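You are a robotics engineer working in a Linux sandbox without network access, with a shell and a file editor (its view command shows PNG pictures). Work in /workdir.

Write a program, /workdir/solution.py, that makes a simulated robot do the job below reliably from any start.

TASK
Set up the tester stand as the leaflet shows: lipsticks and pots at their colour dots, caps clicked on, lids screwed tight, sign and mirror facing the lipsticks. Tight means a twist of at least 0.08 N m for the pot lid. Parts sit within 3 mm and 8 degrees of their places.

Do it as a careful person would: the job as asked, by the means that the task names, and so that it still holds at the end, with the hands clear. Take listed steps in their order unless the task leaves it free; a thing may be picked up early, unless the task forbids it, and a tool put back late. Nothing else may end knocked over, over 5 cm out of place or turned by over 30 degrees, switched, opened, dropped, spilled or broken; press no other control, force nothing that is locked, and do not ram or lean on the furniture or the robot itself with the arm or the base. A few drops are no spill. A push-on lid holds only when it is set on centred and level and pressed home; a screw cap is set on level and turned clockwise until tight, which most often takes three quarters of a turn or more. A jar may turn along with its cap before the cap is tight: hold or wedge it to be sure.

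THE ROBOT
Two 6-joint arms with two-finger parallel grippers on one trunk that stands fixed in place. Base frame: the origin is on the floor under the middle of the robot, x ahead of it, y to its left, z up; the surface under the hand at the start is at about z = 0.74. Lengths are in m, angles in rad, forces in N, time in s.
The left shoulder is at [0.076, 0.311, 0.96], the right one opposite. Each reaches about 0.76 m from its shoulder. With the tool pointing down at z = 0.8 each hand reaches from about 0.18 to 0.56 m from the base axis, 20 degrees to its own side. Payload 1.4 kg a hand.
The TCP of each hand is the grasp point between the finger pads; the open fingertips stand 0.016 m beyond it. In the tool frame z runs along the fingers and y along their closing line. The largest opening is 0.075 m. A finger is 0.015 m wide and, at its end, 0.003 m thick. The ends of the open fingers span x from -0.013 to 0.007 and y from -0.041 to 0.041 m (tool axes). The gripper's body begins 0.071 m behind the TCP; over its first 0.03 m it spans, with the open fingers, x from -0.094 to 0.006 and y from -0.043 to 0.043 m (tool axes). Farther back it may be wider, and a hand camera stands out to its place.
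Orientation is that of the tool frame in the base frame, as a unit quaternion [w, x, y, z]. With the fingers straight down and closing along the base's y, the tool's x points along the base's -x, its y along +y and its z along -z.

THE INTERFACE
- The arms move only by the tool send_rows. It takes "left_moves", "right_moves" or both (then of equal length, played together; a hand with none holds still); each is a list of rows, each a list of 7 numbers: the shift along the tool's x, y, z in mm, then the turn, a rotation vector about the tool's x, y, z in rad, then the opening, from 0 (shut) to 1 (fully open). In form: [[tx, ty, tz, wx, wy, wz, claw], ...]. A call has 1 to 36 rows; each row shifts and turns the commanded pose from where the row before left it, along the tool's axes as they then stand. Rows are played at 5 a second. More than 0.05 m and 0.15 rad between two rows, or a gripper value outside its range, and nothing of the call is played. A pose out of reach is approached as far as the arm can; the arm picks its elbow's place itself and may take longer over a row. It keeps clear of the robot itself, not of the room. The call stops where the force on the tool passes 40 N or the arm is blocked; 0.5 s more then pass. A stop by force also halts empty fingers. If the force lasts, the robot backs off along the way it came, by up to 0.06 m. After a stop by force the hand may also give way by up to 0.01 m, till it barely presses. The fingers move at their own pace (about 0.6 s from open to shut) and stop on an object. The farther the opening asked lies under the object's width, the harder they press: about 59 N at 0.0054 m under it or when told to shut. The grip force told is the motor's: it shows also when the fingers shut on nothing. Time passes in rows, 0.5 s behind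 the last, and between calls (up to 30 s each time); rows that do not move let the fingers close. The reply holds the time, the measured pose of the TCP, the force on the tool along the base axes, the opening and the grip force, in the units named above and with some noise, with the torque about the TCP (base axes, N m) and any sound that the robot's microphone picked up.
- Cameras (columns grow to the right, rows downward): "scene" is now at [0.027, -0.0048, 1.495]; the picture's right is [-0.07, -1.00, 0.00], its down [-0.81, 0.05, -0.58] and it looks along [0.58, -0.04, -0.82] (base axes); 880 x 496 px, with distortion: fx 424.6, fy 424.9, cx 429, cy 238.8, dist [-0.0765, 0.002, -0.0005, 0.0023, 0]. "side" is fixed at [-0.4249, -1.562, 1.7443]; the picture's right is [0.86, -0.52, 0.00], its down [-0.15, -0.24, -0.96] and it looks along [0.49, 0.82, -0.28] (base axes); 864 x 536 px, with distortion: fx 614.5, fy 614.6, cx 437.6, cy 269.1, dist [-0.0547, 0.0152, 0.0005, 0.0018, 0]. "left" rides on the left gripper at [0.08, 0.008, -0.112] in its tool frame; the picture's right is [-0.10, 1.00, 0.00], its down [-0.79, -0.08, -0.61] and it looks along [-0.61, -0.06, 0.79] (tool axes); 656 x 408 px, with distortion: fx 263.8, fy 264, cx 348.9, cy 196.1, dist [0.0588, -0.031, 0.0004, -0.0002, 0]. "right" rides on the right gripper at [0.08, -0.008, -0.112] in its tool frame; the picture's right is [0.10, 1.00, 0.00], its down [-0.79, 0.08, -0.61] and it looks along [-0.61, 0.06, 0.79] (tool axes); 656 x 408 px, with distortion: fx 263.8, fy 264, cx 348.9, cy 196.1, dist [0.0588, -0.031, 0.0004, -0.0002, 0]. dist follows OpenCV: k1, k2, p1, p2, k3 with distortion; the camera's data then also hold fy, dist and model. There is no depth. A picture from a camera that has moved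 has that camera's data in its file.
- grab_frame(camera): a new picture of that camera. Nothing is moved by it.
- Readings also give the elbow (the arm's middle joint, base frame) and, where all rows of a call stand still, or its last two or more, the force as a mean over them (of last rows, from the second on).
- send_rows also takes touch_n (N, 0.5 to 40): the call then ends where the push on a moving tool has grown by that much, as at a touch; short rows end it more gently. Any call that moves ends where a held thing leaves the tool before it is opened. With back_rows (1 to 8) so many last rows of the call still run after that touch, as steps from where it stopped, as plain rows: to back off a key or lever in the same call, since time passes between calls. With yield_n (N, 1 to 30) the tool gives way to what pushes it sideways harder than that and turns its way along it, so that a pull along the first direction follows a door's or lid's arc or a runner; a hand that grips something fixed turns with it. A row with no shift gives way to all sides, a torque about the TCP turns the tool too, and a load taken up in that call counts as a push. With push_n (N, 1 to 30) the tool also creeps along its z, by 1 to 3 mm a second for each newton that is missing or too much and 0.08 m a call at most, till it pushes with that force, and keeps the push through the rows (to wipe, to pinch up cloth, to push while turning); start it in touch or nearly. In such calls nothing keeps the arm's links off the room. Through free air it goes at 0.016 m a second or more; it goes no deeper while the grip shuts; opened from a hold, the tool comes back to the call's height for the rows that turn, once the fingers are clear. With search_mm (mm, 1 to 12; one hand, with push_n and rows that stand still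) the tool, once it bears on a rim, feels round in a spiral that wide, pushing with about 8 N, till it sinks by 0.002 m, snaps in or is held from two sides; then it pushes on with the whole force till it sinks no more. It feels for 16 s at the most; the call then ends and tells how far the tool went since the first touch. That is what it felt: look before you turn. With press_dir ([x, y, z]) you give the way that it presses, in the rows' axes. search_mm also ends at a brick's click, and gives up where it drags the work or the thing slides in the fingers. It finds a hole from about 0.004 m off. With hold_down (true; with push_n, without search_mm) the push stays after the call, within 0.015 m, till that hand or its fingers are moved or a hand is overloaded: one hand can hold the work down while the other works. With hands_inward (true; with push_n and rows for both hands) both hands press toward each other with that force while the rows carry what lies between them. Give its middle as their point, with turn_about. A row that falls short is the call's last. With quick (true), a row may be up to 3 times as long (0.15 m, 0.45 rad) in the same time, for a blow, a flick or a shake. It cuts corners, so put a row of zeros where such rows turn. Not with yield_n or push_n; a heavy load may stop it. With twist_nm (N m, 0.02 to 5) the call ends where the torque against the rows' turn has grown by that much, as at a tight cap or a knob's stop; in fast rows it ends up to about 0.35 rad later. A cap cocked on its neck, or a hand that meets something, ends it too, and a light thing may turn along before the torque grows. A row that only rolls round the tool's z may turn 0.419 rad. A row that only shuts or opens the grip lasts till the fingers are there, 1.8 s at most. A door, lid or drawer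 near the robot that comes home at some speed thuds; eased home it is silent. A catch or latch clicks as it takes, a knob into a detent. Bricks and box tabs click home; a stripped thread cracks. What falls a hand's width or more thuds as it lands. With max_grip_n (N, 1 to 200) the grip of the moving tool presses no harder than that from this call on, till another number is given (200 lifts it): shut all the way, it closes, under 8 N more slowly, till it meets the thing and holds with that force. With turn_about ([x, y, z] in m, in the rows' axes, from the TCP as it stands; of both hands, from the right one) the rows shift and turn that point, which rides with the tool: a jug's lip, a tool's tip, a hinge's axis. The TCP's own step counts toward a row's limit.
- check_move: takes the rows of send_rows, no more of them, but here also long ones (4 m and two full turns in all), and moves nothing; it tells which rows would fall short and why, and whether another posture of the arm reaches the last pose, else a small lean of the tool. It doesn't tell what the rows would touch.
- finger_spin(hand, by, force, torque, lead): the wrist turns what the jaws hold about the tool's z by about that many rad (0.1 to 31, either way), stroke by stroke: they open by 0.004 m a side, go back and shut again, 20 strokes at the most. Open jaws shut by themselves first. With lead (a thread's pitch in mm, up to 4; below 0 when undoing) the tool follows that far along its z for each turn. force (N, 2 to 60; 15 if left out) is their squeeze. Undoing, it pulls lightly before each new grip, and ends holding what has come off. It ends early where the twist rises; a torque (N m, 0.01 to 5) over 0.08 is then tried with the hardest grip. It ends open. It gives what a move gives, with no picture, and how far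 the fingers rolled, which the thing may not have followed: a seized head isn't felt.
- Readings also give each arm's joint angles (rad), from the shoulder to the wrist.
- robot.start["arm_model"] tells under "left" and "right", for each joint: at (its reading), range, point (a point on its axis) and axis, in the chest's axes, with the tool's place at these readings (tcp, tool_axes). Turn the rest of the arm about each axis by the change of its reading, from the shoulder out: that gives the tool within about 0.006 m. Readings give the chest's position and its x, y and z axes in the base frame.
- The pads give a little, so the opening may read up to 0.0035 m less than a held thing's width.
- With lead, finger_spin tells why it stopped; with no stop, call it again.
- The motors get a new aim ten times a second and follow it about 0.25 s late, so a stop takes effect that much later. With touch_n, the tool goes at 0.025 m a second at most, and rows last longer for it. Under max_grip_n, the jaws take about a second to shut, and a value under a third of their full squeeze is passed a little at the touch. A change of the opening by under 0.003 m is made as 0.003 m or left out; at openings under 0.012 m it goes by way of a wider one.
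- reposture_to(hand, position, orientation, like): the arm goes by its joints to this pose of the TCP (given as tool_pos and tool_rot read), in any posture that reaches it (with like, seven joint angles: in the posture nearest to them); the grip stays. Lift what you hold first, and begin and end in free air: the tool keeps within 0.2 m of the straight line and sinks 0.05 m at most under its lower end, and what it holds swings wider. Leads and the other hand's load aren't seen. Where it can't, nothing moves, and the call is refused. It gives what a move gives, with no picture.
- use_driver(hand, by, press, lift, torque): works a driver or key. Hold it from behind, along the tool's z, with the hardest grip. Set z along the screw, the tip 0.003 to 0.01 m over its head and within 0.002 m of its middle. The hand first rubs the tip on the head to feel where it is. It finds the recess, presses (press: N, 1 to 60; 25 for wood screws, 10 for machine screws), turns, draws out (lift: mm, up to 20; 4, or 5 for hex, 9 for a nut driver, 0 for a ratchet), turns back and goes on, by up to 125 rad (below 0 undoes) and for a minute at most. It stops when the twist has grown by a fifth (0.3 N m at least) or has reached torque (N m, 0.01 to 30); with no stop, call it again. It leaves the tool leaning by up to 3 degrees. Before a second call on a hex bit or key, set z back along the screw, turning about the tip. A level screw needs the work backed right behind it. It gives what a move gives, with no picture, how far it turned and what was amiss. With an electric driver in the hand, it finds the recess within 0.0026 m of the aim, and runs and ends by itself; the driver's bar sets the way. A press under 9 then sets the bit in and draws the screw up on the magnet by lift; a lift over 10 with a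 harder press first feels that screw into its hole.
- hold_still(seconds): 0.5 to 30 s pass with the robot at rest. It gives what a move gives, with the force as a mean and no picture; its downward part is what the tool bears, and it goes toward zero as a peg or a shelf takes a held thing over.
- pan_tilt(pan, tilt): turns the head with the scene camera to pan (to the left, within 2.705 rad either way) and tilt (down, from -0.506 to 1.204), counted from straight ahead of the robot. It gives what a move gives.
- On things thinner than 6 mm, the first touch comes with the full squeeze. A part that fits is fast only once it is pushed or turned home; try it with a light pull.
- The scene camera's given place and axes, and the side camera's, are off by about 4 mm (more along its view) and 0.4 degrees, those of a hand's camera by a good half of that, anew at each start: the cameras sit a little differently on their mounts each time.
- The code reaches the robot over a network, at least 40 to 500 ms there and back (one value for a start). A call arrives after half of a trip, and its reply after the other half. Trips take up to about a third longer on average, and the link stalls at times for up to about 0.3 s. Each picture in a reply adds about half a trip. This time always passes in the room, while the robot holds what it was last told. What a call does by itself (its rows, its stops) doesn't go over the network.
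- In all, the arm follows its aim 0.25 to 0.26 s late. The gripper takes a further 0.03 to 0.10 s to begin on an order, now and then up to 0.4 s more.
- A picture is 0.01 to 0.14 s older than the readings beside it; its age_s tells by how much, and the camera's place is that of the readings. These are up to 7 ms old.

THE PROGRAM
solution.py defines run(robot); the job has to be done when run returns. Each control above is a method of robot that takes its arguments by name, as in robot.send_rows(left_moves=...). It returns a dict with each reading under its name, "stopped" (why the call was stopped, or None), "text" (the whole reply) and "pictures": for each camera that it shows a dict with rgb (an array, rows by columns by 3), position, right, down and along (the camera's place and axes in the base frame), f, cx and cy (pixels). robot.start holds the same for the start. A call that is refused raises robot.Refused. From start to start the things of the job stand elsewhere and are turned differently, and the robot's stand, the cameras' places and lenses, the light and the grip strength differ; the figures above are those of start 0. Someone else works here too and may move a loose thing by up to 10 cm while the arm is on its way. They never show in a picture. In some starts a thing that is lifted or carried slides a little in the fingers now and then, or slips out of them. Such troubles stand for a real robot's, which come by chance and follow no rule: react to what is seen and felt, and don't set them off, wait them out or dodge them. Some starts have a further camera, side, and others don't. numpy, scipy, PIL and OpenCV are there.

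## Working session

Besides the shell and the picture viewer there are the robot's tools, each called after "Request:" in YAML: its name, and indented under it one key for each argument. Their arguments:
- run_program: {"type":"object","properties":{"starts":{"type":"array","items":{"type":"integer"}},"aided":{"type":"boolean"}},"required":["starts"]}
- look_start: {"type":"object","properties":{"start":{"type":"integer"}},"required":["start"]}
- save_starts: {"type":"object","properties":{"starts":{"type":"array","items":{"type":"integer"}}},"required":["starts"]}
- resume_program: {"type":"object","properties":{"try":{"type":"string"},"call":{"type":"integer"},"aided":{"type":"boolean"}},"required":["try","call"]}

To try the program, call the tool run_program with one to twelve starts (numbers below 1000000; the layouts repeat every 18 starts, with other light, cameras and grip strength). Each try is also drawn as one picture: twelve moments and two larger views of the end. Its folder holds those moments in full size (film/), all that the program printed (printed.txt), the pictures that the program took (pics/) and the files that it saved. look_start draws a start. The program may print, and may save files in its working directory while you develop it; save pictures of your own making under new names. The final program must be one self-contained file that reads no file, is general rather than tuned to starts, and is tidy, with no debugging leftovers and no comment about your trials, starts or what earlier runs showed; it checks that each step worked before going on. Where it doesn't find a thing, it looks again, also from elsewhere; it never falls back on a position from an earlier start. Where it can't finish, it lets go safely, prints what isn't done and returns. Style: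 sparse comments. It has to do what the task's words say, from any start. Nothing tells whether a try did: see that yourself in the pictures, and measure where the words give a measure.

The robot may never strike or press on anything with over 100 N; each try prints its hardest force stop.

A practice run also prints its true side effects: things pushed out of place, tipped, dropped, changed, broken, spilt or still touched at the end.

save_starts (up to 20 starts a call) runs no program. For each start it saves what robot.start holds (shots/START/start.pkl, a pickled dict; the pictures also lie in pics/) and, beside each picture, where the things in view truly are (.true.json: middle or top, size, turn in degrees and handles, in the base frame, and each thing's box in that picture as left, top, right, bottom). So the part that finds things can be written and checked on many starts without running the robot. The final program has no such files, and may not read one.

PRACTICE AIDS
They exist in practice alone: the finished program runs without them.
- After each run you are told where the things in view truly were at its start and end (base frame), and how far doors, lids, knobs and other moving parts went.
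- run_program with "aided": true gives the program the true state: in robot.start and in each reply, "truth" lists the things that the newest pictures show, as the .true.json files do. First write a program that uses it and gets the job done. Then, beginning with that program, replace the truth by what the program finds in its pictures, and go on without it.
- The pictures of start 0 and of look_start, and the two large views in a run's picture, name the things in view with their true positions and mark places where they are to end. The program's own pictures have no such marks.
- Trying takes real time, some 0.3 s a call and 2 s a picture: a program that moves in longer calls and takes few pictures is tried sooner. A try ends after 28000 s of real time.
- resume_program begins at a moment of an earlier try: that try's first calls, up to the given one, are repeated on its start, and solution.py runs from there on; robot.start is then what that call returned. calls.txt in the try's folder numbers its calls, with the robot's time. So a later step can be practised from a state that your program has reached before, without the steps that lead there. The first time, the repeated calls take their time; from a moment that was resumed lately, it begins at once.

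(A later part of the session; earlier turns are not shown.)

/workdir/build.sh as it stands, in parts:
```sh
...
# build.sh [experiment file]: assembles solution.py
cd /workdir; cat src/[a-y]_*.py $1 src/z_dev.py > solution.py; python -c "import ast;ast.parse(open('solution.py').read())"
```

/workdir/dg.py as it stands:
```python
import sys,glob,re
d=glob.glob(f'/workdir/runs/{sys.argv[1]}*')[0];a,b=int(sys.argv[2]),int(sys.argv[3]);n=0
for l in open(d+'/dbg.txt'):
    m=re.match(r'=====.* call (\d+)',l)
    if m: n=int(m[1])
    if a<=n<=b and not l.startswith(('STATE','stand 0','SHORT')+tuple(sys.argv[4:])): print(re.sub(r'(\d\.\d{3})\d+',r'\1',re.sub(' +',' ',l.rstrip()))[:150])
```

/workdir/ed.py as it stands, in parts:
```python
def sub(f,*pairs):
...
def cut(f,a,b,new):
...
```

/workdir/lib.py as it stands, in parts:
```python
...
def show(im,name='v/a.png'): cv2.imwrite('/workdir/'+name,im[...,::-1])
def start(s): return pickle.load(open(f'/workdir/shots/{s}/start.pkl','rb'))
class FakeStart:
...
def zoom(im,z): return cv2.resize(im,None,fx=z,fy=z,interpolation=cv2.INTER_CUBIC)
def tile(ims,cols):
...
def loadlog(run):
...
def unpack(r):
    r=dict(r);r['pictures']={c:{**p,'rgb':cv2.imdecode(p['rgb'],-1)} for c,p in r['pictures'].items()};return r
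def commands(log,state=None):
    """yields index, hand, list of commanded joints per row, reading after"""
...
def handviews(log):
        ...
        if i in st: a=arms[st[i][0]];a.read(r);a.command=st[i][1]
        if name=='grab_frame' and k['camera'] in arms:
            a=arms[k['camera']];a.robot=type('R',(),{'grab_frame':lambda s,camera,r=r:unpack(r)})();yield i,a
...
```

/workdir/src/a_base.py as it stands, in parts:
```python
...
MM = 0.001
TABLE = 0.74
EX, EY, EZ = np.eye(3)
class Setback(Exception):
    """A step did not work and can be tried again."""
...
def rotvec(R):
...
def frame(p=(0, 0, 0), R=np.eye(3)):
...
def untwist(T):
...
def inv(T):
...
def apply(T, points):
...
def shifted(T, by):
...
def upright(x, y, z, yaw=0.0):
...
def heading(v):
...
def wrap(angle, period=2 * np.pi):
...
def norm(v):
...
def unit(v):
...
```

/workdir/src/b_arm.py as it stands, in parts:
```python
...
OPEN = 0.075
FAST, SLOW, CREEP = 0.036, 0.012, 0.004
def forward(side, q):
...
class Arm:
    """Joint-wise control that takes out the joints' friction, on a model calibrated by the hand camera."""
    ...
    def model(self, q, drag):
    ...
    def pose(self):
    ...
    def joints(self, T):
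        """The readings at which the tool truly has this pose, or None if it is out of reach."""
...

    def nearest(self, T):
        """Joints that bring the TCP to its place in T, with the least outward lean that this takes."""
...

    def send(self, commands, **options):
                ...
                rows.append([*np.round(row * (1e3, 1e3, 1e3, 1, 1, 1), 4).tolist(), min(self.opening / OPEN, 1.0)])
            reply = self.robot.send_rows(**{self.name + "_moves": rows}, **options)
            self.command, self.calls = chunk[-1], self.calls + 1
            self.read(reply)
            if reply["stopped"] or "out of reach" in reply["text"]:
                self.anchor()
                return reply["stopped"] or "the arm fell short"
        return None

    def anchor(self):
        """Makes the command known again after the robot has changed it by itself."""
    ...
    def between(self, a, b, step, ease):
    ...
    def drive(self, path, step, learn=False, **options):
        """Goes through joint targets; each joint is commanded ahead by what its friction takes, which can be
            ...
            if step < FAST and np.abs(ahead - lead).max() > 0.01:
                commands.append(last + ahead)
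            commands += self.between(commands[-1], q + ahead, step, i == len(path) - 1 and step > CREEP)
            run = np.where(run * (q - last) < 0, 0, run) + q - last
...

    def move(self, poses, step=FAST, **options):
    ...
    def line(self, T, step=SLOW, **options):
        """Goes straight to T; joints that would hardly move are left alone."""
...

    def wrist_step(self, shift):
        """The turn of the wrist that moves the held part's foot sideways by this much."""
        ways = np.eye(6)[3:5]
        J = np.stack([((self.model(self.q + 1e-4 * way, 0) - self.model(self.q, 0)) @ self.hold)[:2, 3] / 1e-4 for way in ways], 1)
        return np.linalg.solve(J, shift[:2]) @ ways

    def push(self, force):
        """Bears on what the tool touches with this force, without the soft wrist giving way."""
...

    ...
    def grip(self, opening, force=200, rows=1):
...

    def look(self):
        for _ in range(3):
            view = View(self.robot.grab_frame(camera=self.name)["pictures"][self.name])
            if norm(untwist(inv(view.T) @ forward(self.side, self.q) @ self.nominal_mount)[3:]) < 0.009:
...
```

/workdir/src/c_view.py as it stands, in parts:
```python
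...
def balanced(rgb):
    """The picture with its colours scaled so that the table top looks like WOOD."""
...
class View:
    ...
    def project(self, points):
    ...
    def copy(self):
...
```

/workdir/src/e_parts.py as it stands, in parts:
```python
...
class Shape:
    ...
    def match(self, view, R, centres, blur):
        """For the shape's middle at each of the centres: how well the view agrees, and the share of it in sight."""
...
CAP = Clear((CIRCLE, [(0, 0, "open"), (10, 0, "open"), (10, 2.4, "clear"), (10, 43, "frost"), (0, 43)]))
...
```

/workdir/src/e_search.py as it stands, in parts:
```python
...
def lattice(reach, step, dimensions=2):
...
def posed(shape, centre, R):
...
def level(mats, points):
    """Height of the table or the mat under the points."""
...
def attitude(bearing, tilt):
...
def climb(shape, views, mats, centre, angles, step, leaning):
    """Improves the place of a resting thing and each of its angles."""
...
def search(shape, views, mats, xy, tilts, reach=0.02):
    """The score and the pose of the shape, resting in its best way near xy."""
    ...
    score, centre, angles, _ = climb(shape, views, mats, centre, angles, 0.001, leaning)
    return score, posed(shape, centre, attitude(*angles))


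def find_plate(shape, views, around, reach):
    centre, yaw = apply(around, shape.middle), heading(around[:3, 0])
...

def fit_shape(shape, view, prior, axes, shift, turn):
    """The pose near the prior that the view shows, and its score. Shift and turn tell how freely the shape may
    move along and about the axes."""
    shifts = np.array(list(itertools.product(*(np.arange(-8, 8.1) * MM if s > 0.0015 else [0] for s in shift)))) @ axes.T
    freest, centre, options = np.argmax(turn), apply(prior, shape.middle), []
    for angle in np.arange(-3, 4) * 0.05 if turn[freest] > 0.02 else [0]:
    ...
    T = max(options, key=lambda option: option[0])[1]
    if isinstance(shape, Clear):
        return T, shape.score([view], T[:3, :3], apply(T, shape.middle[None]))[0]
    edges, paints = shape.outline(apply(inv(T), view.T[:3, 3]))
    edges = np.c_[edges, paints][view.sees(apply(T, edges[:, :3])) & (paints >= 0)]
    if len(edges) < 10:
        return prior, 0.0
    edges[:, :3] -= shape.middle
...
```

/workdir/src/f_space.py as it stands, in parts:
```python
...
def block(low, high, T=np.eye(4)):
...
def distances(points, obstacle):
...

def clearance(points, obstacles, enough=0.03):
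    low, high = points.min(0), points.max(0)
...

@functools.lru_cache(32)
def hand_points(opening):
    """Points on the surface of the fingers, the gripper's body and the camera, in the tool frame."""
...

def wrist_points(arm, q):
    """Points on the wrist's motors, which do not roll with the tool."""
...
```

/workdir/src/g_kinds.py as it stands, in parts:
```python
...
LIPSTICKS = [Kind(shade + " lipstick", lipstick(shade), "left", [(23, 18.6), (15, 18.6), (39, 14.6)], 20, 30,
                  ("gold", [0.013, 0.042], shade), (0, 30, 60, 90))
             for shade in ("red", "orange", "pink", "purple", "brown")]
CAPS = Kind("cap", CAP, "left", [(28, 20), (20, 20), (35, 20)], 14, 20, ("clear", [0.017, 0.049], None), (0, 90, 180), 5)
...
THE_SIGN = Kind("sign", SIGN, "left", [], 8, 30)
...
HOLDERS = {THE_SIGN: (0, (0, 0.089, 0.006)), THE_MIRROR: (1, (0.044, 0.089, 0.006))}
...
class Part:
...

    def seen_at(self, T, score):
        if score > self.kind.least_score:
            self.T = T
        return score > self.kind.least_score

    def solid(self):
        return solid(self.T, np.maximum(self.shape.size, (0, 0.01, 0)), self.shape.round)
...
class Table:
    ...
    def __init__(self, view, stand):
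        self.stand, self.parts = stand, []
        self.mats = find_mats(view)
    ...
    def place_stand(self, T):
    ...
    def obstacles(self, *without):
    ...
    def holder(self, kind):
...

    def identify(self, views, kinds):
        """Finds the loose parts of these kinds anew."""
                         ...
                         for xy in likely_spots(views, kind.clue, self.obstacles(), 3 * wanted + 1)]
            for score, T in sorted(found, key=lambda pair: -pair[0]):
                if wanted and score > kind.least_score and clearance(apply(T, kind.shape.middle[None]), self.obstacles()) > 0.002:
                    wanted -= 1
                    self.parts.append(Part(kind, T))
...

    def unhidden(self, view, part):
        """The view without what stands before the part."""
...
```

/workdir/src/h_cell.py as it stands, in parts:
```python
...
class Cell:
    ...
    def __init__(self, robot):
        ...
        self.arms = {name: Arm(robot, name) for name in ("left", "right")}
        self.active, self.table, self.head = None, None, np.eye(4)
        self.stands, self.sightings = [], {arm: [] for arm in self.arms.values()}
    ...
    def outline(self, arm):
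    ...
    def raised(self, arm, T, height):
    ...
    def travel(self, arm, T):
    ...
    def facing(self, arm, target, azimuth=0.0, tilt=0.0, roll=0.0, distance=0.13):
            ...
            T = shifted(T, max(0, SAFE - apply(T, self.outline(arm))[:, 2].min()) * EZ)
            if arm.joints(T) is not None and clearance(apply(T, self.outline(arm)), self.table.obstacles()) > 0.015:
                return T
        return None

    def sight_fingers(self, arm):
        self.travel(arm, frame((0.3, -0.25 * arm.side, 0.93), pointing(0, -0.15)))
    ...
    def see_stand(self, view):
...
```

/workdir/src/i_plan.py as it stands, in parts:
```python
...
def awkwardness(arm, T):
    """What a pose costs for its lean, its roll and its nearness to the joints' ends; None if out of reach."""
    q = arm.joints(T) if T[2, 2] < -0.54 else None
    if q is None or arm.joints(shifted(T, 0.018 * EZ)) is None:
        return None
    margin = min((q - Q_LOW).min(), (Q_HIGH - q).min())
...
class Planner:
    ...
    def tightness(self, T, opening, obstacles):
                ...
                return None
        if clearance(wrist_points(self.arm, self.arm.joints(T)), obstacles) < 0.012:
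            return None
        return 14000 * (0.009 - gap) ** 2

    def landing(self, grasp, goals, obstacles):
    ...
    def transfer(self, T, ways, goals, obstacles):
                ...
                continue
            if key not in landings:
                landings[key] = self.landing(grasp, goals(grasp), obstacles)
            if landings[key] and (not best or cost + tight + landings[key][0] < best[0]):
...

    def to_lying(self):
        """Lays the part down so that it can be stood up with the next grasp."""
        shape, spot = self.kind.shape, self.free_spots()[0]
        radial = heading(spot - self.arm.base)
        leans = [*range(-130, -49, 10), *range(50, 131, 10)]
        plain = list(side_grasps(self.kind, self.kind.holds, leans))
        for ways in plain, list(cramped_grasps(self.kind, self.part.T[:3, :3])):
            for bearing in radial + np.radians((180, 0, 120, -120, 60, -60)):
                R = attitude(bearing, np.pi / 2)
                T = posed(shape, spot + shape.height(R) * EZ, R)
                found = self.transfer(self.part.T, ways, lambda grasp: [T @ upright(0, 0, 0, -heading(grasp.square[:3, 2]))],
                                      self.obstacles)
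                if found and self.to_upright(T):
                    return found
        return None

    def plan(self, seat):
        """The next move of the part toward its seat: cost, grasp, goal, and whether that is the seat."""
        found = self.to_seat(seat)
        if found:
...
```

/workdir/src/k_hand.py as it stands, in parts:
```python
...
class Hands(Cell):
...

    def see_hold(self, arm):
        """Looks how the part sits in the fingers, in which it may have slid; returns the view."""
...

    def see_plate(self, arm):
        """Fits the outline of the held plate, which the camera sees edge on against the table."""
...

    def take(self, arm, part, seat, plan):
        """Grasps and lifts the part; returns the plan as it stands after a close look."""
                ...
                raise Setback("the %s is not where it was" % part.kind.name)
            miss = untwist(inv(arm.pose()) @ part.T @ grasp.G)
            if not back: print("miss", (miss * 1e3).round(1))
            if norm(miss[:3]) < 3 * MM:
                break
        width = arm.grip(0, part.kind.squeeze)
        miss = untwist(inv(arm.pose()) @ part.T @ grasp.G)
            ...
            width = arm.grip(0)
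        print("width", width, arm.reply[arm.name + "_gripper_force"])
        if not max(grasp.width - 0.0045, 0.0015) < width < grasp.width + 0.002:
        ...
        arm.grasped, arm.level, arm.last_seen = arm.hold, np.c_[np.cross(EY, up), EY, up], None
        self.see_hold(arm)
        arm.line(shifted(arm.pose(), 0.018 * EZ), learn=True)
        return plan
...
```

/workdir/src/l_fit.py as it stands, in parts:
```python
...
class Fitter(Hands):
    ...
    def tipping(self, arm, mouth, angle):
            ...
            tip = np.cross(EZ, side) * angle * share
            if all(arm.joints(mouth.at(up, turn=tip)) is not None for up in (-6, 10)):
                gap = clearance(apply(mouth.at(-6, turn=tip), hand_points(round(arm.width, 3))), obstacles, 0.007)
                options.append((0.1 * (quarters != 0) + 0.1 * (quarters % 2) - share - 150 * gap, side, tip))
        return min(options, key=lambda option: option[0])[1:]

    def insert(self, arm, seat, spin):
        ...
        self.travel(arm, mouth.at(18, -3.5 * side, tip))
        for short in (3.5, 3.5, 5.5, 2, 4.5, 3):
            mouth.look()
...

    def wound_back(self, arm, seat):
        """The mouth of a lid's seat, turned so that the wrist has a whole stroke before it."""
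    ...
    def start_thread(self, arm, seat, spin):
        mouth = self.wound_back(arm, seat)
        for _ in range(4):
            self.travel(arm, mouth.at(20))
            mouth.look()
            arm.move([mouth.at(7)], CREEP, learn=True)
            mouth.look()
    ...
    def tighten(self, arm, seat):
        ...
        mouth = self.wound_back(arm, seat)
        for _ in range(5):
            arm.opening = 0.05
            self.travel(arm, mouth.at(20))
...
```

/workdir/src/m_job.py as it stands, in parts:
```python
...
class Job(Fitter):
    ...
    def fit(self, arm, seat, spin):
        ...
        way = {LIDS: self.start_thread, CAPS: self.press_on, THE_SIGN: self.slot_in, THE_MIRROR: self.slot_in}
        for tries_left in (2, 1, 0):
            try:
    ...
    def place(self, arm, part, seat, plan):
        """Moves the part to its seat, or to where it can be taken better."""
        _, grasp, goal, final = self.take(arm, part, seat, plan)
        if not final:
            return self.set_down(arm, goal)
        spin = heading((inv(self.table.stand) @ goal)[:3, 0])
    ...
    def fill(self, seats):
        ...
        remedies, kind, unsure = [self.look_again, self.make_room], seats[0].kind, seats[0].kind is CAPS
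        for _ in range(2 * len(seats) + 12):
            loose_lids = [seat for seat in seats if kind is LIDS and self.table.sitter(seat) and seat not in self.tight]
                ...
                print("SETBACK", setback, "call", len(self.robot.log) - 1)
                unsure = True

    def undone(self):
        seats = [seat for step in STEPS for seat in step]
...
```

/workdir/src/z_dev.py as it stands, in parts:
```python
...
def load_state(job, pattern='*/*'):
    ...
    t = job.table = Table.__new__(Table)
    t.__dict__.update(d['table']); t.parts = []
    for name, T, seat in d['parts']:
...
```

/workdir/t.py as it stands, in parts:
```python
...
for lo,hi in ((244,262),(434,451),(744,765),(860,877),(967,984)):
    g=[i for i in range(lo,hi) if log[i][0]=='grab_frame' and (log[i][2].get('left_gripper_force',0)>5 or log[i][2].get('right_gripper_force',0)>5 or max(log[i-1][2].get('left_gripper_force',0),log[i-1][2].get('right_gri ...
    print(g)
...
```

View /workdir/v/a.png

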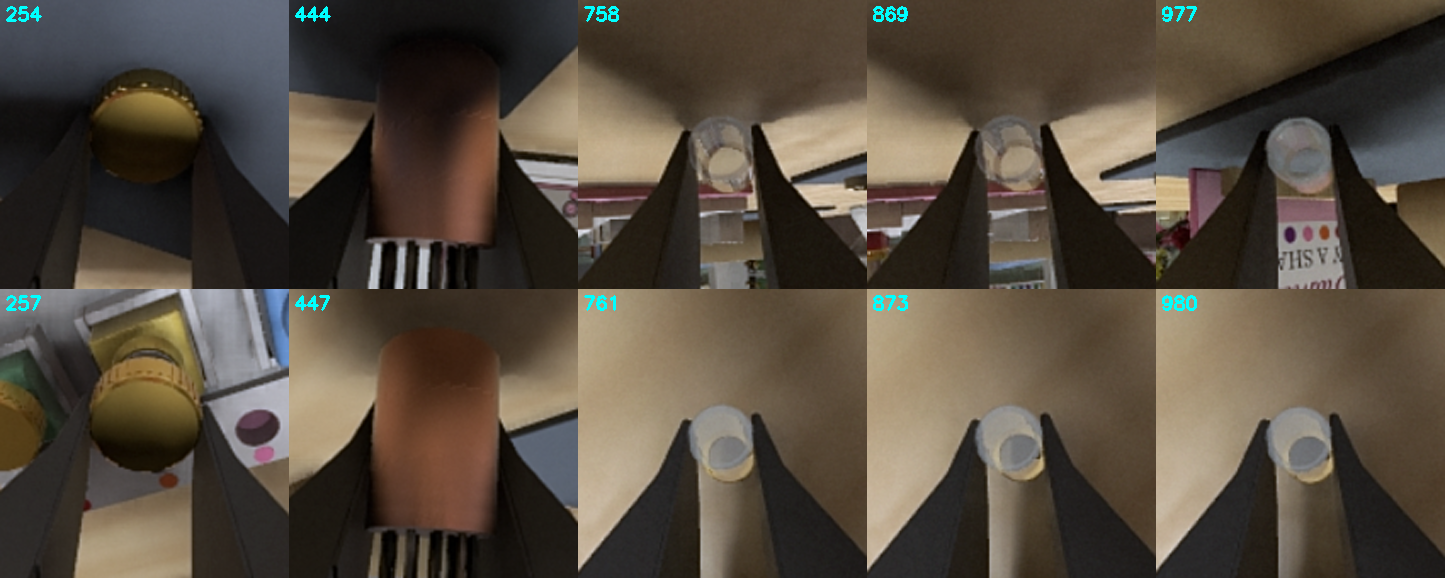

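```bash
cd /workdir; cat > sl.py <<'E'
from lib import *
# sl.py RUN:a-b ... : first and later pictures with a held part
ims=[]
for a in sys.argv[1:]:
    run,r=a.split(':');lo,hi=map(int,r.split('-'));log=loadlog(run)
    g=[i for i in range(lo,hi) if log[i][0]=='grab_frame' and max(log[i-1][2].get('left_gripper_force',0),log[i-1][2].get('right_gripper_force',0))>5]
    col=[]
    for i in g[:3]:
        im=balanced(cv2.imdecode(list(log[i][2]['pictures'].values())[0]['rgb'],-1))[90:260,275:415];im=zoom(im,1.5);cv2.putText(im,str(i),(5,20),0,.6,(0,255,255),2);col.append(im)
    ims.append(tile(col,3))
show(tile(ims,2))
E
python sl.py 038_start4:563-589 038_start4:692-718 038_start6:222-245 038_start7:1013-1034 038_start7:800-818 038_start2:511-544; python dg.py 038_start7 800 818
```

```text
===== cap left call 800 1464.3
spot cap 0.47 0.48 [0. 0. 0.]
take cap 2.04 False lean -100.0 skew 0.0 0.034 0.028
sharpen 0.45 [0. 0. 0.]
sharpen 0.56 [-1. -1. 0.]
miss [ 2.4 1.6 -0.7 -9.7 0.7 44.4]
width 0.018 11.7
hold 0.27 [ 0. 0. 0. 0. -0. 0.]
down [ 0.3 1.7 2. -6.9 -7. 4.4]
===== cap left call 818 1503.0
spot cap 0.44 0.54 [-4. 8. 0.]
take cap 2.9 False lean 55.0 skew 0.0 0.034 0.028
sharpen 0.23 [ 0. -4. 0.]
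sharpen 0.01 [1. 3. 0.]
SETBACK the cap is not where it was call 826
found sign 0.52 [0.657 0.251 0.796] [0. 0. 1.]
found cap 0.76 [0.608 0.145 0.756] [0.88 0.48 0. ]
found cap 0.71 [0.348 0.252 0.75 ] [-0.27 0.96 0. ]
found cap 0.64 [0.588 0.327 0.756] [-0.54 0.84 0. ]
```

View /workdir/v/a.png

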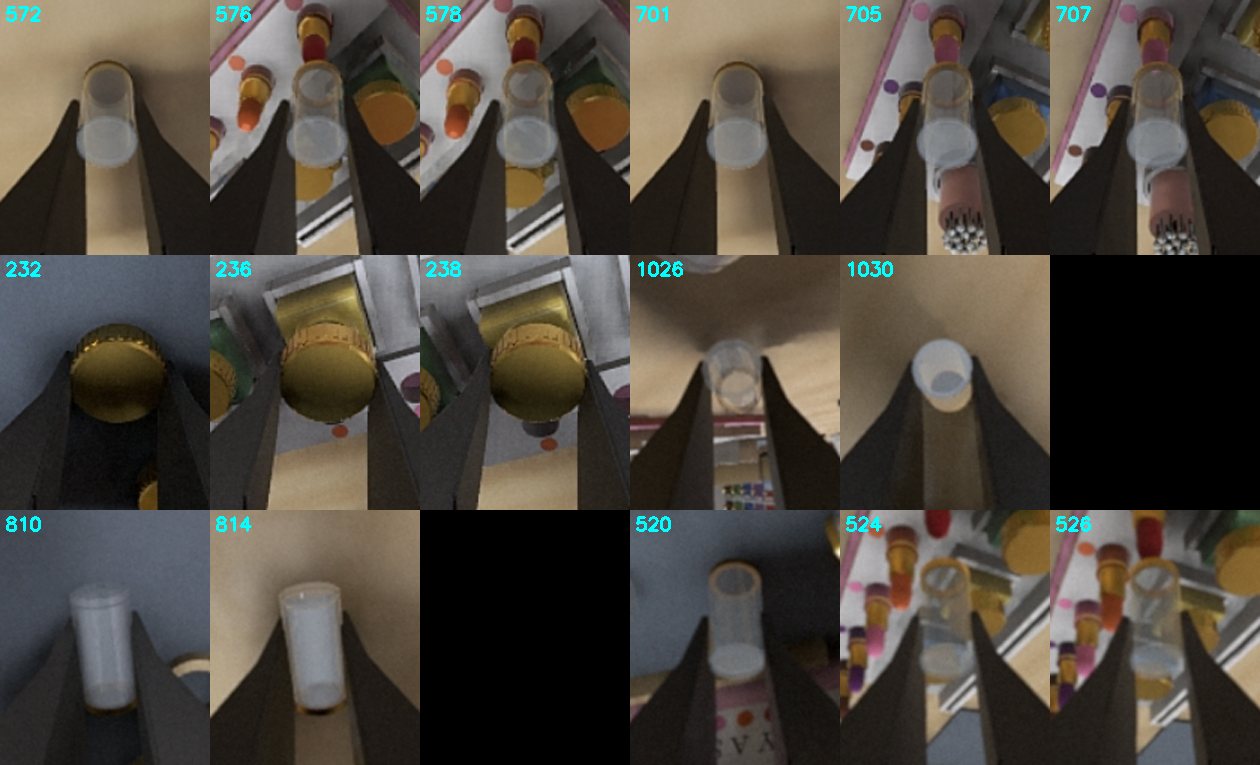

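```bash
cd /workdir; mkdir -p old/v38; cp src/*.py old/v38/; cat > p1.py <<'E'
from ed import *
sub('b_arm.py',
'''            reply = self.robot.send_rows(**{self.name + "_moves": rows}, **options)
''','''            try:
                reply = self.robot.send_rows(**{self.name + "_moves": rows}, **options)
            except self.robot.Refused as refusal:
                self.anchor()
                return str(refusal)
''',
'''                commands.append(last + ahead)
''','''                commands += self.between(commands[-1], last + ahead, 0.03, False)
''',
'''    def nearest(self, T):''','''    def room(self, q):
        """How far the hand is from the robot's own body, as the robot reckons it."""
        T = forward(self.side, q)
        if T[0, 3] > 0.4:
            return 0.05
        points = np.vstack([apply(T, hand_points(0.03)), apply(forward(self.side, np.r_[q[:5], 0]), WRIST_POINTS)])
        return clearance(points, [ROBOT_PLATE, solid(frame(self.base + (-0.04, 0, 0.9)), (0.16, 0.1, 0.35))], 0.05)

    def nearest(self, T):''')
cut('b_arm.py','    def wrist_step','    def push','''    def wrist_step(self, shift):
        """The turn of the wrist that moves the held part's foot sideways by this much; the shoulder keeps it level."""
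        ways = np.eye(6)[[1, 3, 4]]
        J = np.stack([((self.model(self.q + 1e-4 * way, 0) - self.model(self.q, 0)) @ self.hold)[:3, 3] / 1e-4 for way in ways], 1)
        return np.linalg.solve(J, shift) @ ways

''')
cut('f_space.py','def wrist_points',None,'''# the wrist's motors, which do not roll with the tool
WRIST_POINTS = np.array(list(itertools.product((-0.135, -0.1, -0.044, -0.015), (-0.028, 0.028), (-0.138, -0.195))))
ROBOT_PLATE = block((-0.2, -0.44, 0.83), (0.17, 0.44, 0.9))


def screened(points, eye, obstacles):
    """For each point, whether an obstacle stands between it and the eye."""
    rays = points[:, None] + (eye - points)[:, None] * np.linspace(0.02, 0.95, 28)[:, None]
    return np.any([np.zeros(len(points))] + [(distances(rays, obstacle) < 0).any(1) for obstacle in close_to(rays.reshape(-1, 3), obstacles, 0)], 0)


''')
cut('f_space.py','def clearance','@functools','''def close_to(points, obstacles, reach):
    low, high = points.min(0), points.max(0)
    middle, radius = (low + high) / 2, norm(high - low) / 2 + reach
    return [(back, half, cylinder) for back, half, cylinder in obstacles
            if (np.abs(back[:3, :3] @ middle + back[:3, 3]) < half + radius).all()]


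def clearance(points, obstacles, enough=0.03):
    return min([enough] + [distances(points, obstacle).min() for obstacle in close_to(points, obstacles, enough)])


''')
sub('g_kinds.py',
'''        self.stand, self.parts = stand, []''','''        self.stand, self.parts, self.failures = stand, [], []''',
'''            for score, T in sorted(found, key=lambda pair: -pair[0]):
                if wanted and score > kind.least_score and clearance(apply(T, kind.shape.middle[None]), self.obstacles()) > 0.002:
''','''            found = [(score, T) for score, T in found if score > kind.least_score]
            for score, T in sorted(found, key=lambda pair: -pair[0] * 0.8 ** self.failed_at(pair[1], np.pi)):
                if wanted and clearance(apply(T, kind.shape.middle[None]), self.obstacles()) > 0.002:
''',
'''    def identify(self''','''    def failed_at(self, T, turn=0.4):
        """How often a try has failed with the tool near this pose."""
        return sum(norm((T - F)[:3, 3]) < 0.035 and norm(rotvec(T[:3, :3].T @ F[:3, :3])) <= turn for F in self.failures)

    def identify(self''',
'''    def seen_at(self, T, score):
        if score > self.kind.least_score:
            self.T = T
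        return score > self.kind.least_score

''','')
cut('g_kinds.py','    def unhidden',None,'''    def around(self, part):
        """The obstacles other than the part and what it sits on or bears."""
        return self.obstacles(*(other for other in self.parts if norm((other.middle() - part.middle())[:2]) < 0.008))

    def in_sight(self, part, eye):
        points = apply(part.T, part.shape.middle + np.outer((-0.3, 0, 0.3, 0.45), part.shape.size * EZ))
        return 1 - screened(points, eye, self.around(part)).mean()

    def unhidden(self, view, part):
        """The view without what stands before the part."""
        view, eye, reach = view.copy(), view.T[:3, 3], norm(part.shape.size) / 2 + 0.02
        across = unit(np.cross(part.middle() - eye, view.T[:3, 1]))
        points = part.middle() + lattice(reach, reach / 16)[:, :2] @ (across, unit(np.cross(part.middle() - eye, across)))
        radius = int(view.f[0] * reach / 16 / norm(part.middle() - eye)) + 1
        for u, v in view.project(points)[screened(points, eye, self.around(part))].astype(int).tolist():
            cv2.circle(view.free, (u, v), radius, 0, -1)
        return view

    def spot(self, part, views):
        """Finds the part anew near where it was. A single view may only confirm its pose."""
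        views, R = [self.unhidden(view, part) for view in views], part.T[:3, :3]
        if part.kind in HOLDERS:
            score, T = find_plate(part.shape, views, part.T, 0.012)
            print("spot plate", round(score, 2), (T - part.T)[:3, 3])
        else:
            tilt = np.degrees(np.arccos(np.clip(R[2, 2], -1, 1)))
            leaning = bool(abs(wrap(tilt, 90)) > 7)
            tilt = tilt if leaning else round(tilt / 90) * 90
            angles = np.array([heading(R[:, 2] if tilt % 180 else R[:, 0]), np.radians(tilt)])
            centre = part.middle()
            for step in (0.003, 0.002, 0.001):
                score, centre, angles, _ = climb(part.shape, views, self.mats, centre, angles, step, leaning)
            T, other = posed(part.shape, centre, attitude(*angles)), search(part.shape, views, self.mats, centre[:2], part.kind.tilts)
            print("spot", len(views), part.kind.name, round(score, 2), round(other[0], 2), (centre - part.middle()) * 1e3)
            if len(views) == 1 and (other[0] > score + 0.05 or norm(centre - part.middle()) > 0.006):
                return False
            score, T = other if other[0] > score + 0.04 else (score, T)
        if score < part.kind.least_score * (1.1 if len(views) == 1 else 0.7):
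            return False
        part.T = T
        return True

    def sharpen(self, part, view):
        """Fits the part's edges where enough of it shows; tells whether it seems to be there still."""
        view = self.unhidden(view, part)
        shown = part.shape.match(view, part.T[:3, :3], part.middle()[None], 0)[1][0]
        lean = 0.05 if abs(wrap(np.arccos(np.clip(part.T[2, 2], -1, 1)), np.pi / 2)) > 0.1 else 0.008
        ray = unit(part.middle() - view.T[:3, 3])
        slope = np.clip(0.25 * ray[:2] / max(-ray[2], 0.1), -1.5, 1.5)
        T, score = fit_shape(part.shape, view, part.T, np.eye(3), (0.004, 0.004, 0.001), (lean, lean, 0.1), slope)
        print("sharpen", round(score, 2), round(shown, 2), (apply(T, part.shape.middle) - part.middle()) * 1e3)
        if shown > 0.35 and score > 0.7 * part.kind.least_score:
            part.T = T
        return shown < 0.35 or score > 0.45 * part.kind.least_score


''')
sub('e_search.py',
'''def fit_shape(shape, view, prior, axes, shift, turn):
    """The pose near the prior that the view shows, and its score. Shift and turn tell how freely the shape may
    move along and about the axes."""
    shifts = np.array(list(itertools.product(*(np.arange(-8, 8.1) * MM if s > 0.0015 else [0] for s in shift)))) @ axes.T
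''','''def fit_shape(shape, view, prior, axes, shift, turn, slope=(0, 0)):
    """The pose near the prior that the view shows, and its score. Shift and turn tell how freely the shape may
    move along and about the axes; as it moves, it rises by the slope."""
    shifts = np.array(list(itertools.product(*(np.arange(-8, 8.1) * MM if s > 0.0015 else [0] for s in shift)))) @ axes.T
    shifts[:, 2] += shifts[:, :2] @ slope
''',
'''    return score, posed(shape, centre, attitude(*angles))


def find_plate''','''    if isinstance(shape, Clear):
        score *= min(max(view.f[0] / norm(centre - view.T[:3, 3]) for view in views) / 850, 1)
    return score, posed(shape, centre, attitude(*angles))


def find_plate''')
sub('i_plan.py',
'''        if clearance(wrist_points(self.arm, self.arm.joints(T)), obstacles) < 0.012:
            return None
        return 14000 * (0.009 - gap) ** 2
''','''        q, over = self.arm.joints(T), self.arm.joints(shifted(T, 0.07 * EZ))
        room = min(self.arm.room(q), self.arm.room(q if over is None else over))
        if room < 0.015 or clearance(apply(self.arm.model(np.r_[q[:5], 0], 0), WRIST_POINTS), obstacles) < 0.012:
            return None
        return 14000 * (0.009 - gap) ** 2 + 25 * (0.05 - room) + 1.2 * self.table.failed_at(T)
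''',
'''            if key not in landings:
''','''            if T is self.part.T:
                tight += 0.6 * (1 - self.table.in_sight(self.part, (T @ grasp.G @ self.arm.mount)[:3, 3]))
            if key not in landings:
''')
cut('i_plan.py','    def to_lying','    def plan','''    def to_lying(self):
        """Lays the part down near the robot, if possible so that it can be stood up with the next grasp."""
        shape, spot = self.kind.shape, self.free_spots()[0]
        radial, interim = heading(spot - self.arm.base), []
        leans = [*range(-140, -49, 10), *range(50, 141, 10)]
        plain = list(side_grasps(self.kind, self.kind.holds, leans))
        for ways in plain, list(cramped_grasps(self.kind, self.part.T[:3, :3])):
            for bearing in radial + np.radians((180, 0, 120, -120, 60, -60, 30, -30, 90, -90)):
                R = attitude(bearing, np.pi / 2)
                T = posed(shape, spot + shape.height(R) * EZ, R)
                found = self.transfer(self.part.T, ways, lambda grasp: [T @ upright(0, 0, 0, -heading(grasp.square[:3, 2]))],
                                      self.obstacles)
                if found and self.to_upright(T):
                    return found
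                if found:
                    interim.append((found[0] + 1 + 0.5 * np.cos(bearing - radial), *found[1:]))
        return min(interim, key=lambda found: found[0], default=None)

''')
sub('h_cell.py',
'''            if arm.joints(T) is not None and clearance(apply(T, self.outline(arm)), self.table.obstacles()) > 0.015:
''','''            q = arm.joints(T)
            if q is not None and min(arm.room(q), clearance(apply(T, self.outline(arm)), self.table.obstacles())) > 0.015:
''',
'''    def sight_fingers''','''    def look_round(self, arm, part, views):
        """Adds two clear views of the part from sides that differ from those of the views at hand."""
        poses = [self.facing(arm, part.middle(), azimuth, tilt, roll, 0.1)
                 for azimuth, tilt, roll in itertools.product((-0.5, 0, 0.5), (0, 0.5), (-1.5, -0.7, 0, 0.7, 1.5))]
        eyes = [(T, (T @ arm.mount)[:3, 3]) for T in poses if T is not None]

        def merit(eye):
            ray = unit(eye - part.middle())
            novelty = min(norm(ray - unit(view.T[:3, 3] - part.middle())) for view in views)
            return 2 * self.table.in_sight(part, eye) + min(novelty, 0.7) + 0.5 * ray[2]

        for _ in range(2 * bool(eyes)):
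            self.travel(arm, max(eyes, key=lambda pair: merit(pair[1]))[0])
            views = views + [arm.look()]
        return views

    def sight_fingers''')
cut('k_hand.py','    def see_hold','    def see_plate','''    def see_hold(self, arm, suspicious=False):
        """Looks how the part sits in the fingers, in which it may have slid; returns the view."""
        part, view = arm.held, arm.look()
        if part.kind not in HOLDERS:
            if arm.last_seen:
                self.see_slide(arm, view, suspicious)
            if part.kind is not CAPS or not arm.last_seen:
                T, score = fit_shape(part.shape, view, view.tool @ arm.grasped, view.tool[:3, :3] @ arm.level,
                                     (0.004, 0.0003, 0.001), (0.004, 0.015, 0.004))
                print("hold", round(score, 2), (untwist(inv(view.tool) @ T @ inv(arm.hold)) * 1e3).round(1))
                arm.hold = inv(view.tool) @ T
        arm.last_seen, part.T = view, view.tool @ arm.hold
        return view

    def see_slide(self, arm, view, suspicious):
        shape, fall = arm.held.shape, unit(view.tool[2, :3] * (-1, 0, -1))
        slid, aside = np.array(list(itertools.product(range(-6, 21), range(-3, 4)))).T * MM
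        middles = apply(arm.hold, shape.middle) + slid[:, None] * fall + aside[:, None] * np.cross(fall, EY)
        now, before = (shape.score([v], (v.tool @ arm.hold)[:3, :3], apply(v.tool, middles)) - 12 * np.abs(aside)
                       for v in (view, arm.last_seen))
        best, stayed, was = now.argmax(), now[slid == 0].max(), before[slid == 0].max()
        gain = now[best] - stayed - max(before[best] - was, -0.02)
        if abs(slid[best]) > 3.5 * MM and gain > (0.14 if shape is CAP else 0.06):
            print("SLID", slid[best], aside[best], now[best], stayed, before[best], was, suspicious)
            if suspicious or stayed < 0.6 * was and now[best] > 0.85 * was:
                print("NOTE slide taken")
                arm.hold = arm.grasped = shifted(arm.hold, slid[best] * fall)

''')
cut('k_hand.py','    def take','        width = arm.grip(0, part.kind.squeeze)','''    def inspect(self, arm, part, seat, plan, thorough):
        """Looks closely at the part, in doubt from several sides; returns the plan as it then stands."""
        arm.opening = OPEN
        T, before = part.T @ plan[1].G, part.T
        self.attempt, height = T, TABLE + (0.125 if part.kind in HOLDERS else 0.088)
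        self.travel(arm, arm.model(self.raised(arm, shifted(T, way_out(T) * 0.02), height), 0))
        views = [arm.look()]
        if thorough or self.table.in_sight(part, views[0].T[:3, 3]) < 0.7 or not self.table.spot(part, views):
            if not self.table.spot(part, self.look_round(arm, part, views)):
                raise Setback("the %s is not where it was" % part.kind.name)
        moved = untwist(inv(before) @ part.T)
        if norm(moved[:3]) > 0.003 or norm(moved[3:]) > 0.08 or arm.joints(part.T @ plan[1].G) is None:
            plan = Planner(self.table, arm, part).plan(seat)
        if not plan:
            raise Setback("the %s is out of reach" % part.kind.name)
        return plan

    def approach(self, arm, part, grasp, sure):
        """Brings the open fingers round the part; unless it is sure to be there, gives up where it does not show."""
        arm.opening = grasp.opening
        T = self.attempt = part.T @ grasp.G
        self.travel(arm, shifted(T, way_out(T) * 0.045))
        for back in (0.02, 0, 0.018, 0):
            if arm.line(shifted(part.T @ grasp.G, way_out(T) * back), learn=back > 0):
                raise Setback("the hand was stopped near the " + part.kind.name)
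            if not self.table.sharpen(part, arm.look()) and not sure:
                print("NOTE doubt")
                return False
            miss = untwist(inv(arm.pose()) @ part.T @ grasp.G)
            if not back: print("miss", (miss * 1e3).round(1))
            if norm(miss[:3]) < 3 * MM:
                break
        return True

    def draw_plate(self, arm, T):
        """Tips the plate toward the slant of the fingers as they close, and draws it out of its holder."""
        slant = T[:3, 2] * (1, 1, 0)
        arm.line(shifted(arm.pose(), -0.022 * slant), CREEP)
        arm.grip(0, THE_SIGN.squeeze)
        print("pinch", arm.width, (arm.pose() - T)[:3, 3], arm.force)
        for _ in range(2):
            arm.line(shifted(T, 0.032 * EZ - 0.04 * slant), CREEP)
            print("drawn", (arm.pose() - T)[:3, 3], arm.width, arm.force)
            if arm.pose()[2, 3] > T[2, 3] + 0.018:
                break

    def take(self, arm, part, seat, plan):
        """Grasps and lifts the part; returns the plan as it stands after a close look."""
        for thorough in (False, True):
            plan = self.inspect(arm, part, seat, plan, thorough)
            grasp = plan[1]
            print("take", part.kind.name, round(plan[0], 2), plan[3], "lean", np.degrees(np.arctan2(-grasp.square[2, 0], -grasp.square[2, 2])).round(), "skew", grasp.skew, grasp.opening, grasp.height)
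            if self.approach(arm, part, grasp, thorough):
                break
''')
cut('k_hand.py','        width = arm.grip(0, part.kind.squeeze)','        print("width"','''        miss = untwist(inv(arm.pose()) @ part.T @ grasp.G)
        if part.kind in HOLDERS:
            self.draw_plate(arm, part.T @ grasp.G)
        width = arm.grip(0, 200 if part.kind in HOLDERS else part.kind.squeeze)
''')
sub('k_hand.py','''        self.see_hold(arm)
        arm.line(shifted(goal, -1.5''','''        arm.line(shifted(goal, -2.5''')
sub('h_cell.py','self.active, self.table, self.head = None, None, np.eye(4)','self.active, self.table, self.attempt, self.head = None, None, None, np.eye(4)')
sub('l_fit.py',
'''    def look(self):
        self.T = self.job.see_stand(self.job.see_hold(self.arm) if self.arm.held else self.arm.look()) @ self.rim
''','''    def look(self, suspicious=False):
        self.T = self.job.see_stand(self.job.see_hold(self.arm, suspicious) if self.arm.held else self.arm.look()) @ self.rim
''',
'''            if all(arm.joints(mouth.at(up, turn=tip)) is not None for up in (-6, 10)):
                gap = clearance(apply(mouth.at(-6, turn=tip), hand_points(round(arm.width, 3))), obstacles, 0.007)
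''','''            if all(arm.joints(mouth.at(up, turn=tip)) is not None for up in (-6, 10)):
                T = mouth.at(-6, turn=tip)
                gap = min(clearance(apply(T, hand_points(round(arm.width, 3))), obstacles, 0.007), arm.room(arm.joints(T)) - 0.015)
''')
cut('l_fit.py','        for short in (3.5, 3.5','    def wound_back','''        for tries, short in enumerate((3.5, 3.5, 5.5, 2, 4.5)):
            mouth.look(tries > 0)
            arm.move([mouth.at(7, -short * side, tip)], CREEP, learn=True)
            arm.move([mouth.at(-2, -short * side, tip)], CREEP)
            mouth.report("touch")
            shove = arm.wrist_step((0.008 + arm.width / 2) * side)
            for way in [(-2, 1)], [(-7, 1), (-7, 0.2)]:
                arm.drive([arm.nearest(mouth.at(up, -short * side, tip)) + share * shove for up, share in way], CREEP)
                mouth.report("shoved")
            if mouth.height() < -2.2 and norm(mouth.offset()[:2]) < 6:
                reach = self.reach(arm, seat)
                arm.move([mouth.at(-min(8, reach), turn=tip / 2), mouth.at(-reach - 0.5)], CREEP)
                mouth.report("end")
                if mouth.height() < -0.6 * reach and norm(mouth.offset()[:2]) < 5:
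                    return
            print("RETRY")
            arm.move([shifted(arm.pose(), (8 - min(mouth.height(), 0)) * MM * EZ), mouth.at(18, -3.5 * side, tip)], SLOW)
        raise Setback("the %s does not go in" % seat.kind.name)

    def slot_in(self, arm, seat, spin):
        """Lands one corner of the plate on the rail, shoves it into the slot and to the slot's end, and lowers the rest."""
        half, end = seat.kind.shape.size[0] / 2, np.sign(arm.hold[0, 0])
        mouth = Mouth(self, arm, seat, spin, end * half * EX)
        along, side = end * mouth.T[:3, 0], -mouth.T[:3, 1]
        dip, tip = np.cross(EZ, along) * 0.006 / half, np.cross(EZ, side) * 0.22
        for short, onward in ((3, 5), (4, 7), (2, 9), (5.5, 7), (1, 11), (4, 9)):
            self.travel(arm, mouth.at(25, -35 * side))
            mouth.look()
            self.see_plate(arm)
            aside = -short * side - 5 * along
            arm.line(mouth.at(20, aside, dip + tip))
            mouth.look()
            arm.move([mouth.at(9, aside, dip + tip)], CREEP, learn=True)
            mouth.report("hover")
            arm.move([mouth.at(-8, aside, dip + tip)], CREEP)
            mouth.report("touch")
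            shove = arm.wrist_step(0.012 * side)
            for up, turn, share in ((-8, dip + tip, 1), (-9, dip + tip / 2, 0.7), (-11, dip, 0.3), (-11, dip, 0)):
                arm.drive([arm.nearest(mouth.at(up, -5 * along, turn)) + share * shove], CREEP)
                mouth.report("shoved")
            if mouth.height() < -5.5 and abs(mouth.offset() @ side) < 5.5:
                shove = arm.wrist_step(onward * MM * along)
                for up, turn in ((-12, dip), (-14, dip / 2), (-16, 0 * dip)):
                    arm.drive([arm.nearest(mouth.at(up, turn=turn)) + shove], CREEP)
                    mouth.report("end")
                arm.move([mouth.at(-seat.depth / MM - 4)], CREEP)
                mouth.report("home")
                if (arm.pose() @ arm.hold - mouth.T)[2, 3] < -0.012 and mouth.height() < -12 and abs(mouth.offset() @ side) < 5.5:
                    return
            print("RETRY")
            arm.line(shifted(arm.pose(), 0.03 * EZ), CREEP)
        raise Setback("the %s does not go in" % seat.kind.name)

''')
sub('l_fit.py',
'''        for _ in range(4):
            self.travel(arm, mouth.at(20))
            mouth.look()
            arm.move([mouth.at(7)]''','''        for tries in range(4):
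            self.travel(arm, mouth.at(20))
            mouth.look(tries > 0)
            arm.move([mouth.at(7)]''',
'''        for _ in range(4):
            self.travel(arm, mouth.at(22))
            mouth.look()
''','''        for tries in range(4):
            self.travel(arm, mouth.at(22))
            mouth.look(tries > 0)
''')
sub('m_job.py',
'''        for tries_left in (2, 1, 0):''','''        for tries_left in (1, 0):''',
'''        _, grasp, goal, final = self.take(arm, part, seat, plan)
''','''        _, grasp, goal, final = self.take(arm, part, seat, plan)
        self.attempt = goal @ grasp.square
''',
'''                unsure = True

''','''                self.table.failures += [] if self.attempt is None else [self.attempt]
                unsure = True
            self.attempt = None
        for arm in self.arms.values():
            self.put_aside(arm)

''',
'range(2 * len(seats) + 12)','range(3 * len(seats) + 12)',
'''        for _ in range(4):
            print("=====''','''        for _ in range(5):
            print("=====''')
sub('z_dev.py',"t.__dict__.update(d['table']); t.parts = []","t.failures = []; t.__dict__.update(d['table']); t.parts = []")
E
python p1.py && ./build.sh && python t12.py 3 17 13 10 11 16 | grep ">"
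```

```text
> 3 45 swab(120 3.0)(90 1.6)(55 3.1)(0 0.1) oran(-5 0.8) brow(0 1.7) cap(-90 1.3)(-45 3.0)(0 0.2) cap(100 2.2)(55 3.1)(0 0.1) cap(-45 2.8)(0 0.3) cap(-110p11 2.9)(-45 3.0)(0 0.6) mirr(0p10 1.6) sign(0p12 1.7)
> 17 52 swab(130p26 4.4)(90 1.6)(55 2.9)(0 0.1) red(5 0.7) oran(-80 2.0)(55 3.6)(0 0.7) purp(5 0.7) brow(0 1.7) cap(5 0.3) cap(20 0.8) cap(-45 2.6)(0 0.1) cap(-45 2.9)(0 0.3) cap(-90p26 3.1)(55 3.4)(0 0.8) mirr(0p18 2.3) sign(0p20 2.4)
> 13 64 gree(-5 1.2) lid(30 2.3)(0 0.0) swab(30n 2.2) red(10 1.0) oran(-90 1.2)(-90 1.3)(-90 1.3)(-90 1.3)(-90 1.3) pink(5 0.8) purp(10 0.9) brow(-90 2.0)(70 2.7)(55 3.0)(5 1.4) cap(-20 1.3) cap(135E 2.6)(55 2.8)(0 0.0) cap(80 2.7)(55 2.8)(0 0.0) cap(-45 2.7)(0 0.5) cap(-60p11 3.5)(-45 3.1)(0 0.7) mirr(0p24 2.8) sign(0p26 2.9)
> 10 56 lid(0 1.3) swab(30 1.3) red(10 1.0) purp(10 0.9) brow(0 1.7) cap(-90 1.4)(-45 3.0)(0 0.0) cap(-90p11 2.0)(-45 3.0)(0 0.0) cap(110 2.2)(55 2.9)(0 0.0) cap(120 2.7)(55 2.9)(0 0.2) NO:cap mirr(0p20 2.4) sign(0p26 2.9)
> 11 192 gree(0 1.2) swab(-60p11 4.0)(-45 3.4)(0 0.3) oran(-90 1.9)(-90 1.7)(-90 1.7)(-90 1.7)(-90 1.7) brow(-15 2.4)(0 0.9) cap(10 0.5) cap(-90n 1.6)(-90 1.6)(-90 1.6)(-90 1.6)(-90 1.6) cap(-90 1.6)(-90 1.6)(-90 1.6)(-90 1.6)(-90 1.6) mirr(0p6 1.2) sign(0p8 1.3)
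> 16 104 lid(0 1.6) swab(100 2.2)(55 2.8)(0 0.0) purp(15 1.1) brow(5 1.4) cap(20 1.0) cap(-90 1.4)(-45 2.9)(0 0.1) cap(-45 3.0)(0 0.1) cap(120 3.5)(90 1.5)(-45 2.9)(0 0.3) cap(130p11 4.8)(90 1.5)(-45 2.9)(0 0.8) mirr(0p20 2.5) sign(0p24 2.8)
```

```bash
cd /workdir; cat > t.py <<'E'
from lib import *
from t12 import table_for
t=table_for(11);t.place_stand(upright(.335,-.01,TABLE,-np.pi/2));print([m[:2,3] for m in t.mats])
arm=Arm(FakeStart(start(0)),'left')
keep=[p for p in t.parts if p.kind in HOLDERS]
for kind in (LIPSTICKS[1],CAPS):
    p=Part(kind,np.eye(4));t.parts=keep+[p];P=Planner(t,arm,p);print(kind.name,P.free_spots())
    for x in (0.27,0.31,0.35,0.39):
        row=[]
        for y in (0.2,0.25,0.3,0.35,0.42):
            spot=np.array([x,y,TABLE]);radial=heading(spot-arm.base);o=''
            for b in (180,0,120,-120,60,-60):
                R=attitude(radial+np.radians(b),np.pi/2);T=posed(p.shape,spot+p.shape.height(R)*EZ,R)
                o+='x' if P.to_upright(T) else '.'
            row.append(o)
        print(x,*row)
E
python t.py
```

```text
[array([0.505, 0.298]), array([ 0.505, -0.263])]
orange lipstick [array([0.27, 0.25, 0.74]), array([0.27, 0.3 , 0.74])]
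0.27 ..x... ....x. .....x .....x ...x..
0.31 ..x... ...... ..xx.. ...x.. ...x..
0.35 ..x... ...... ...x.. ...x.. ...x..
0.39 ...... ...... ...... ...... ......
cap [array([0.27, 0.25, 0.74]), array([0.27, 0.3 , 0.74])]
0.27 ..x... ..x... .....x ...x.. ...x..
0.31 ..x... ..x... ..xx.. ..xx.. ..xx..
0.35 ..xx.. ..xx.. ..xx.. ...x.. ...x..
0.39 ...... x..... x..... x..... ......
```

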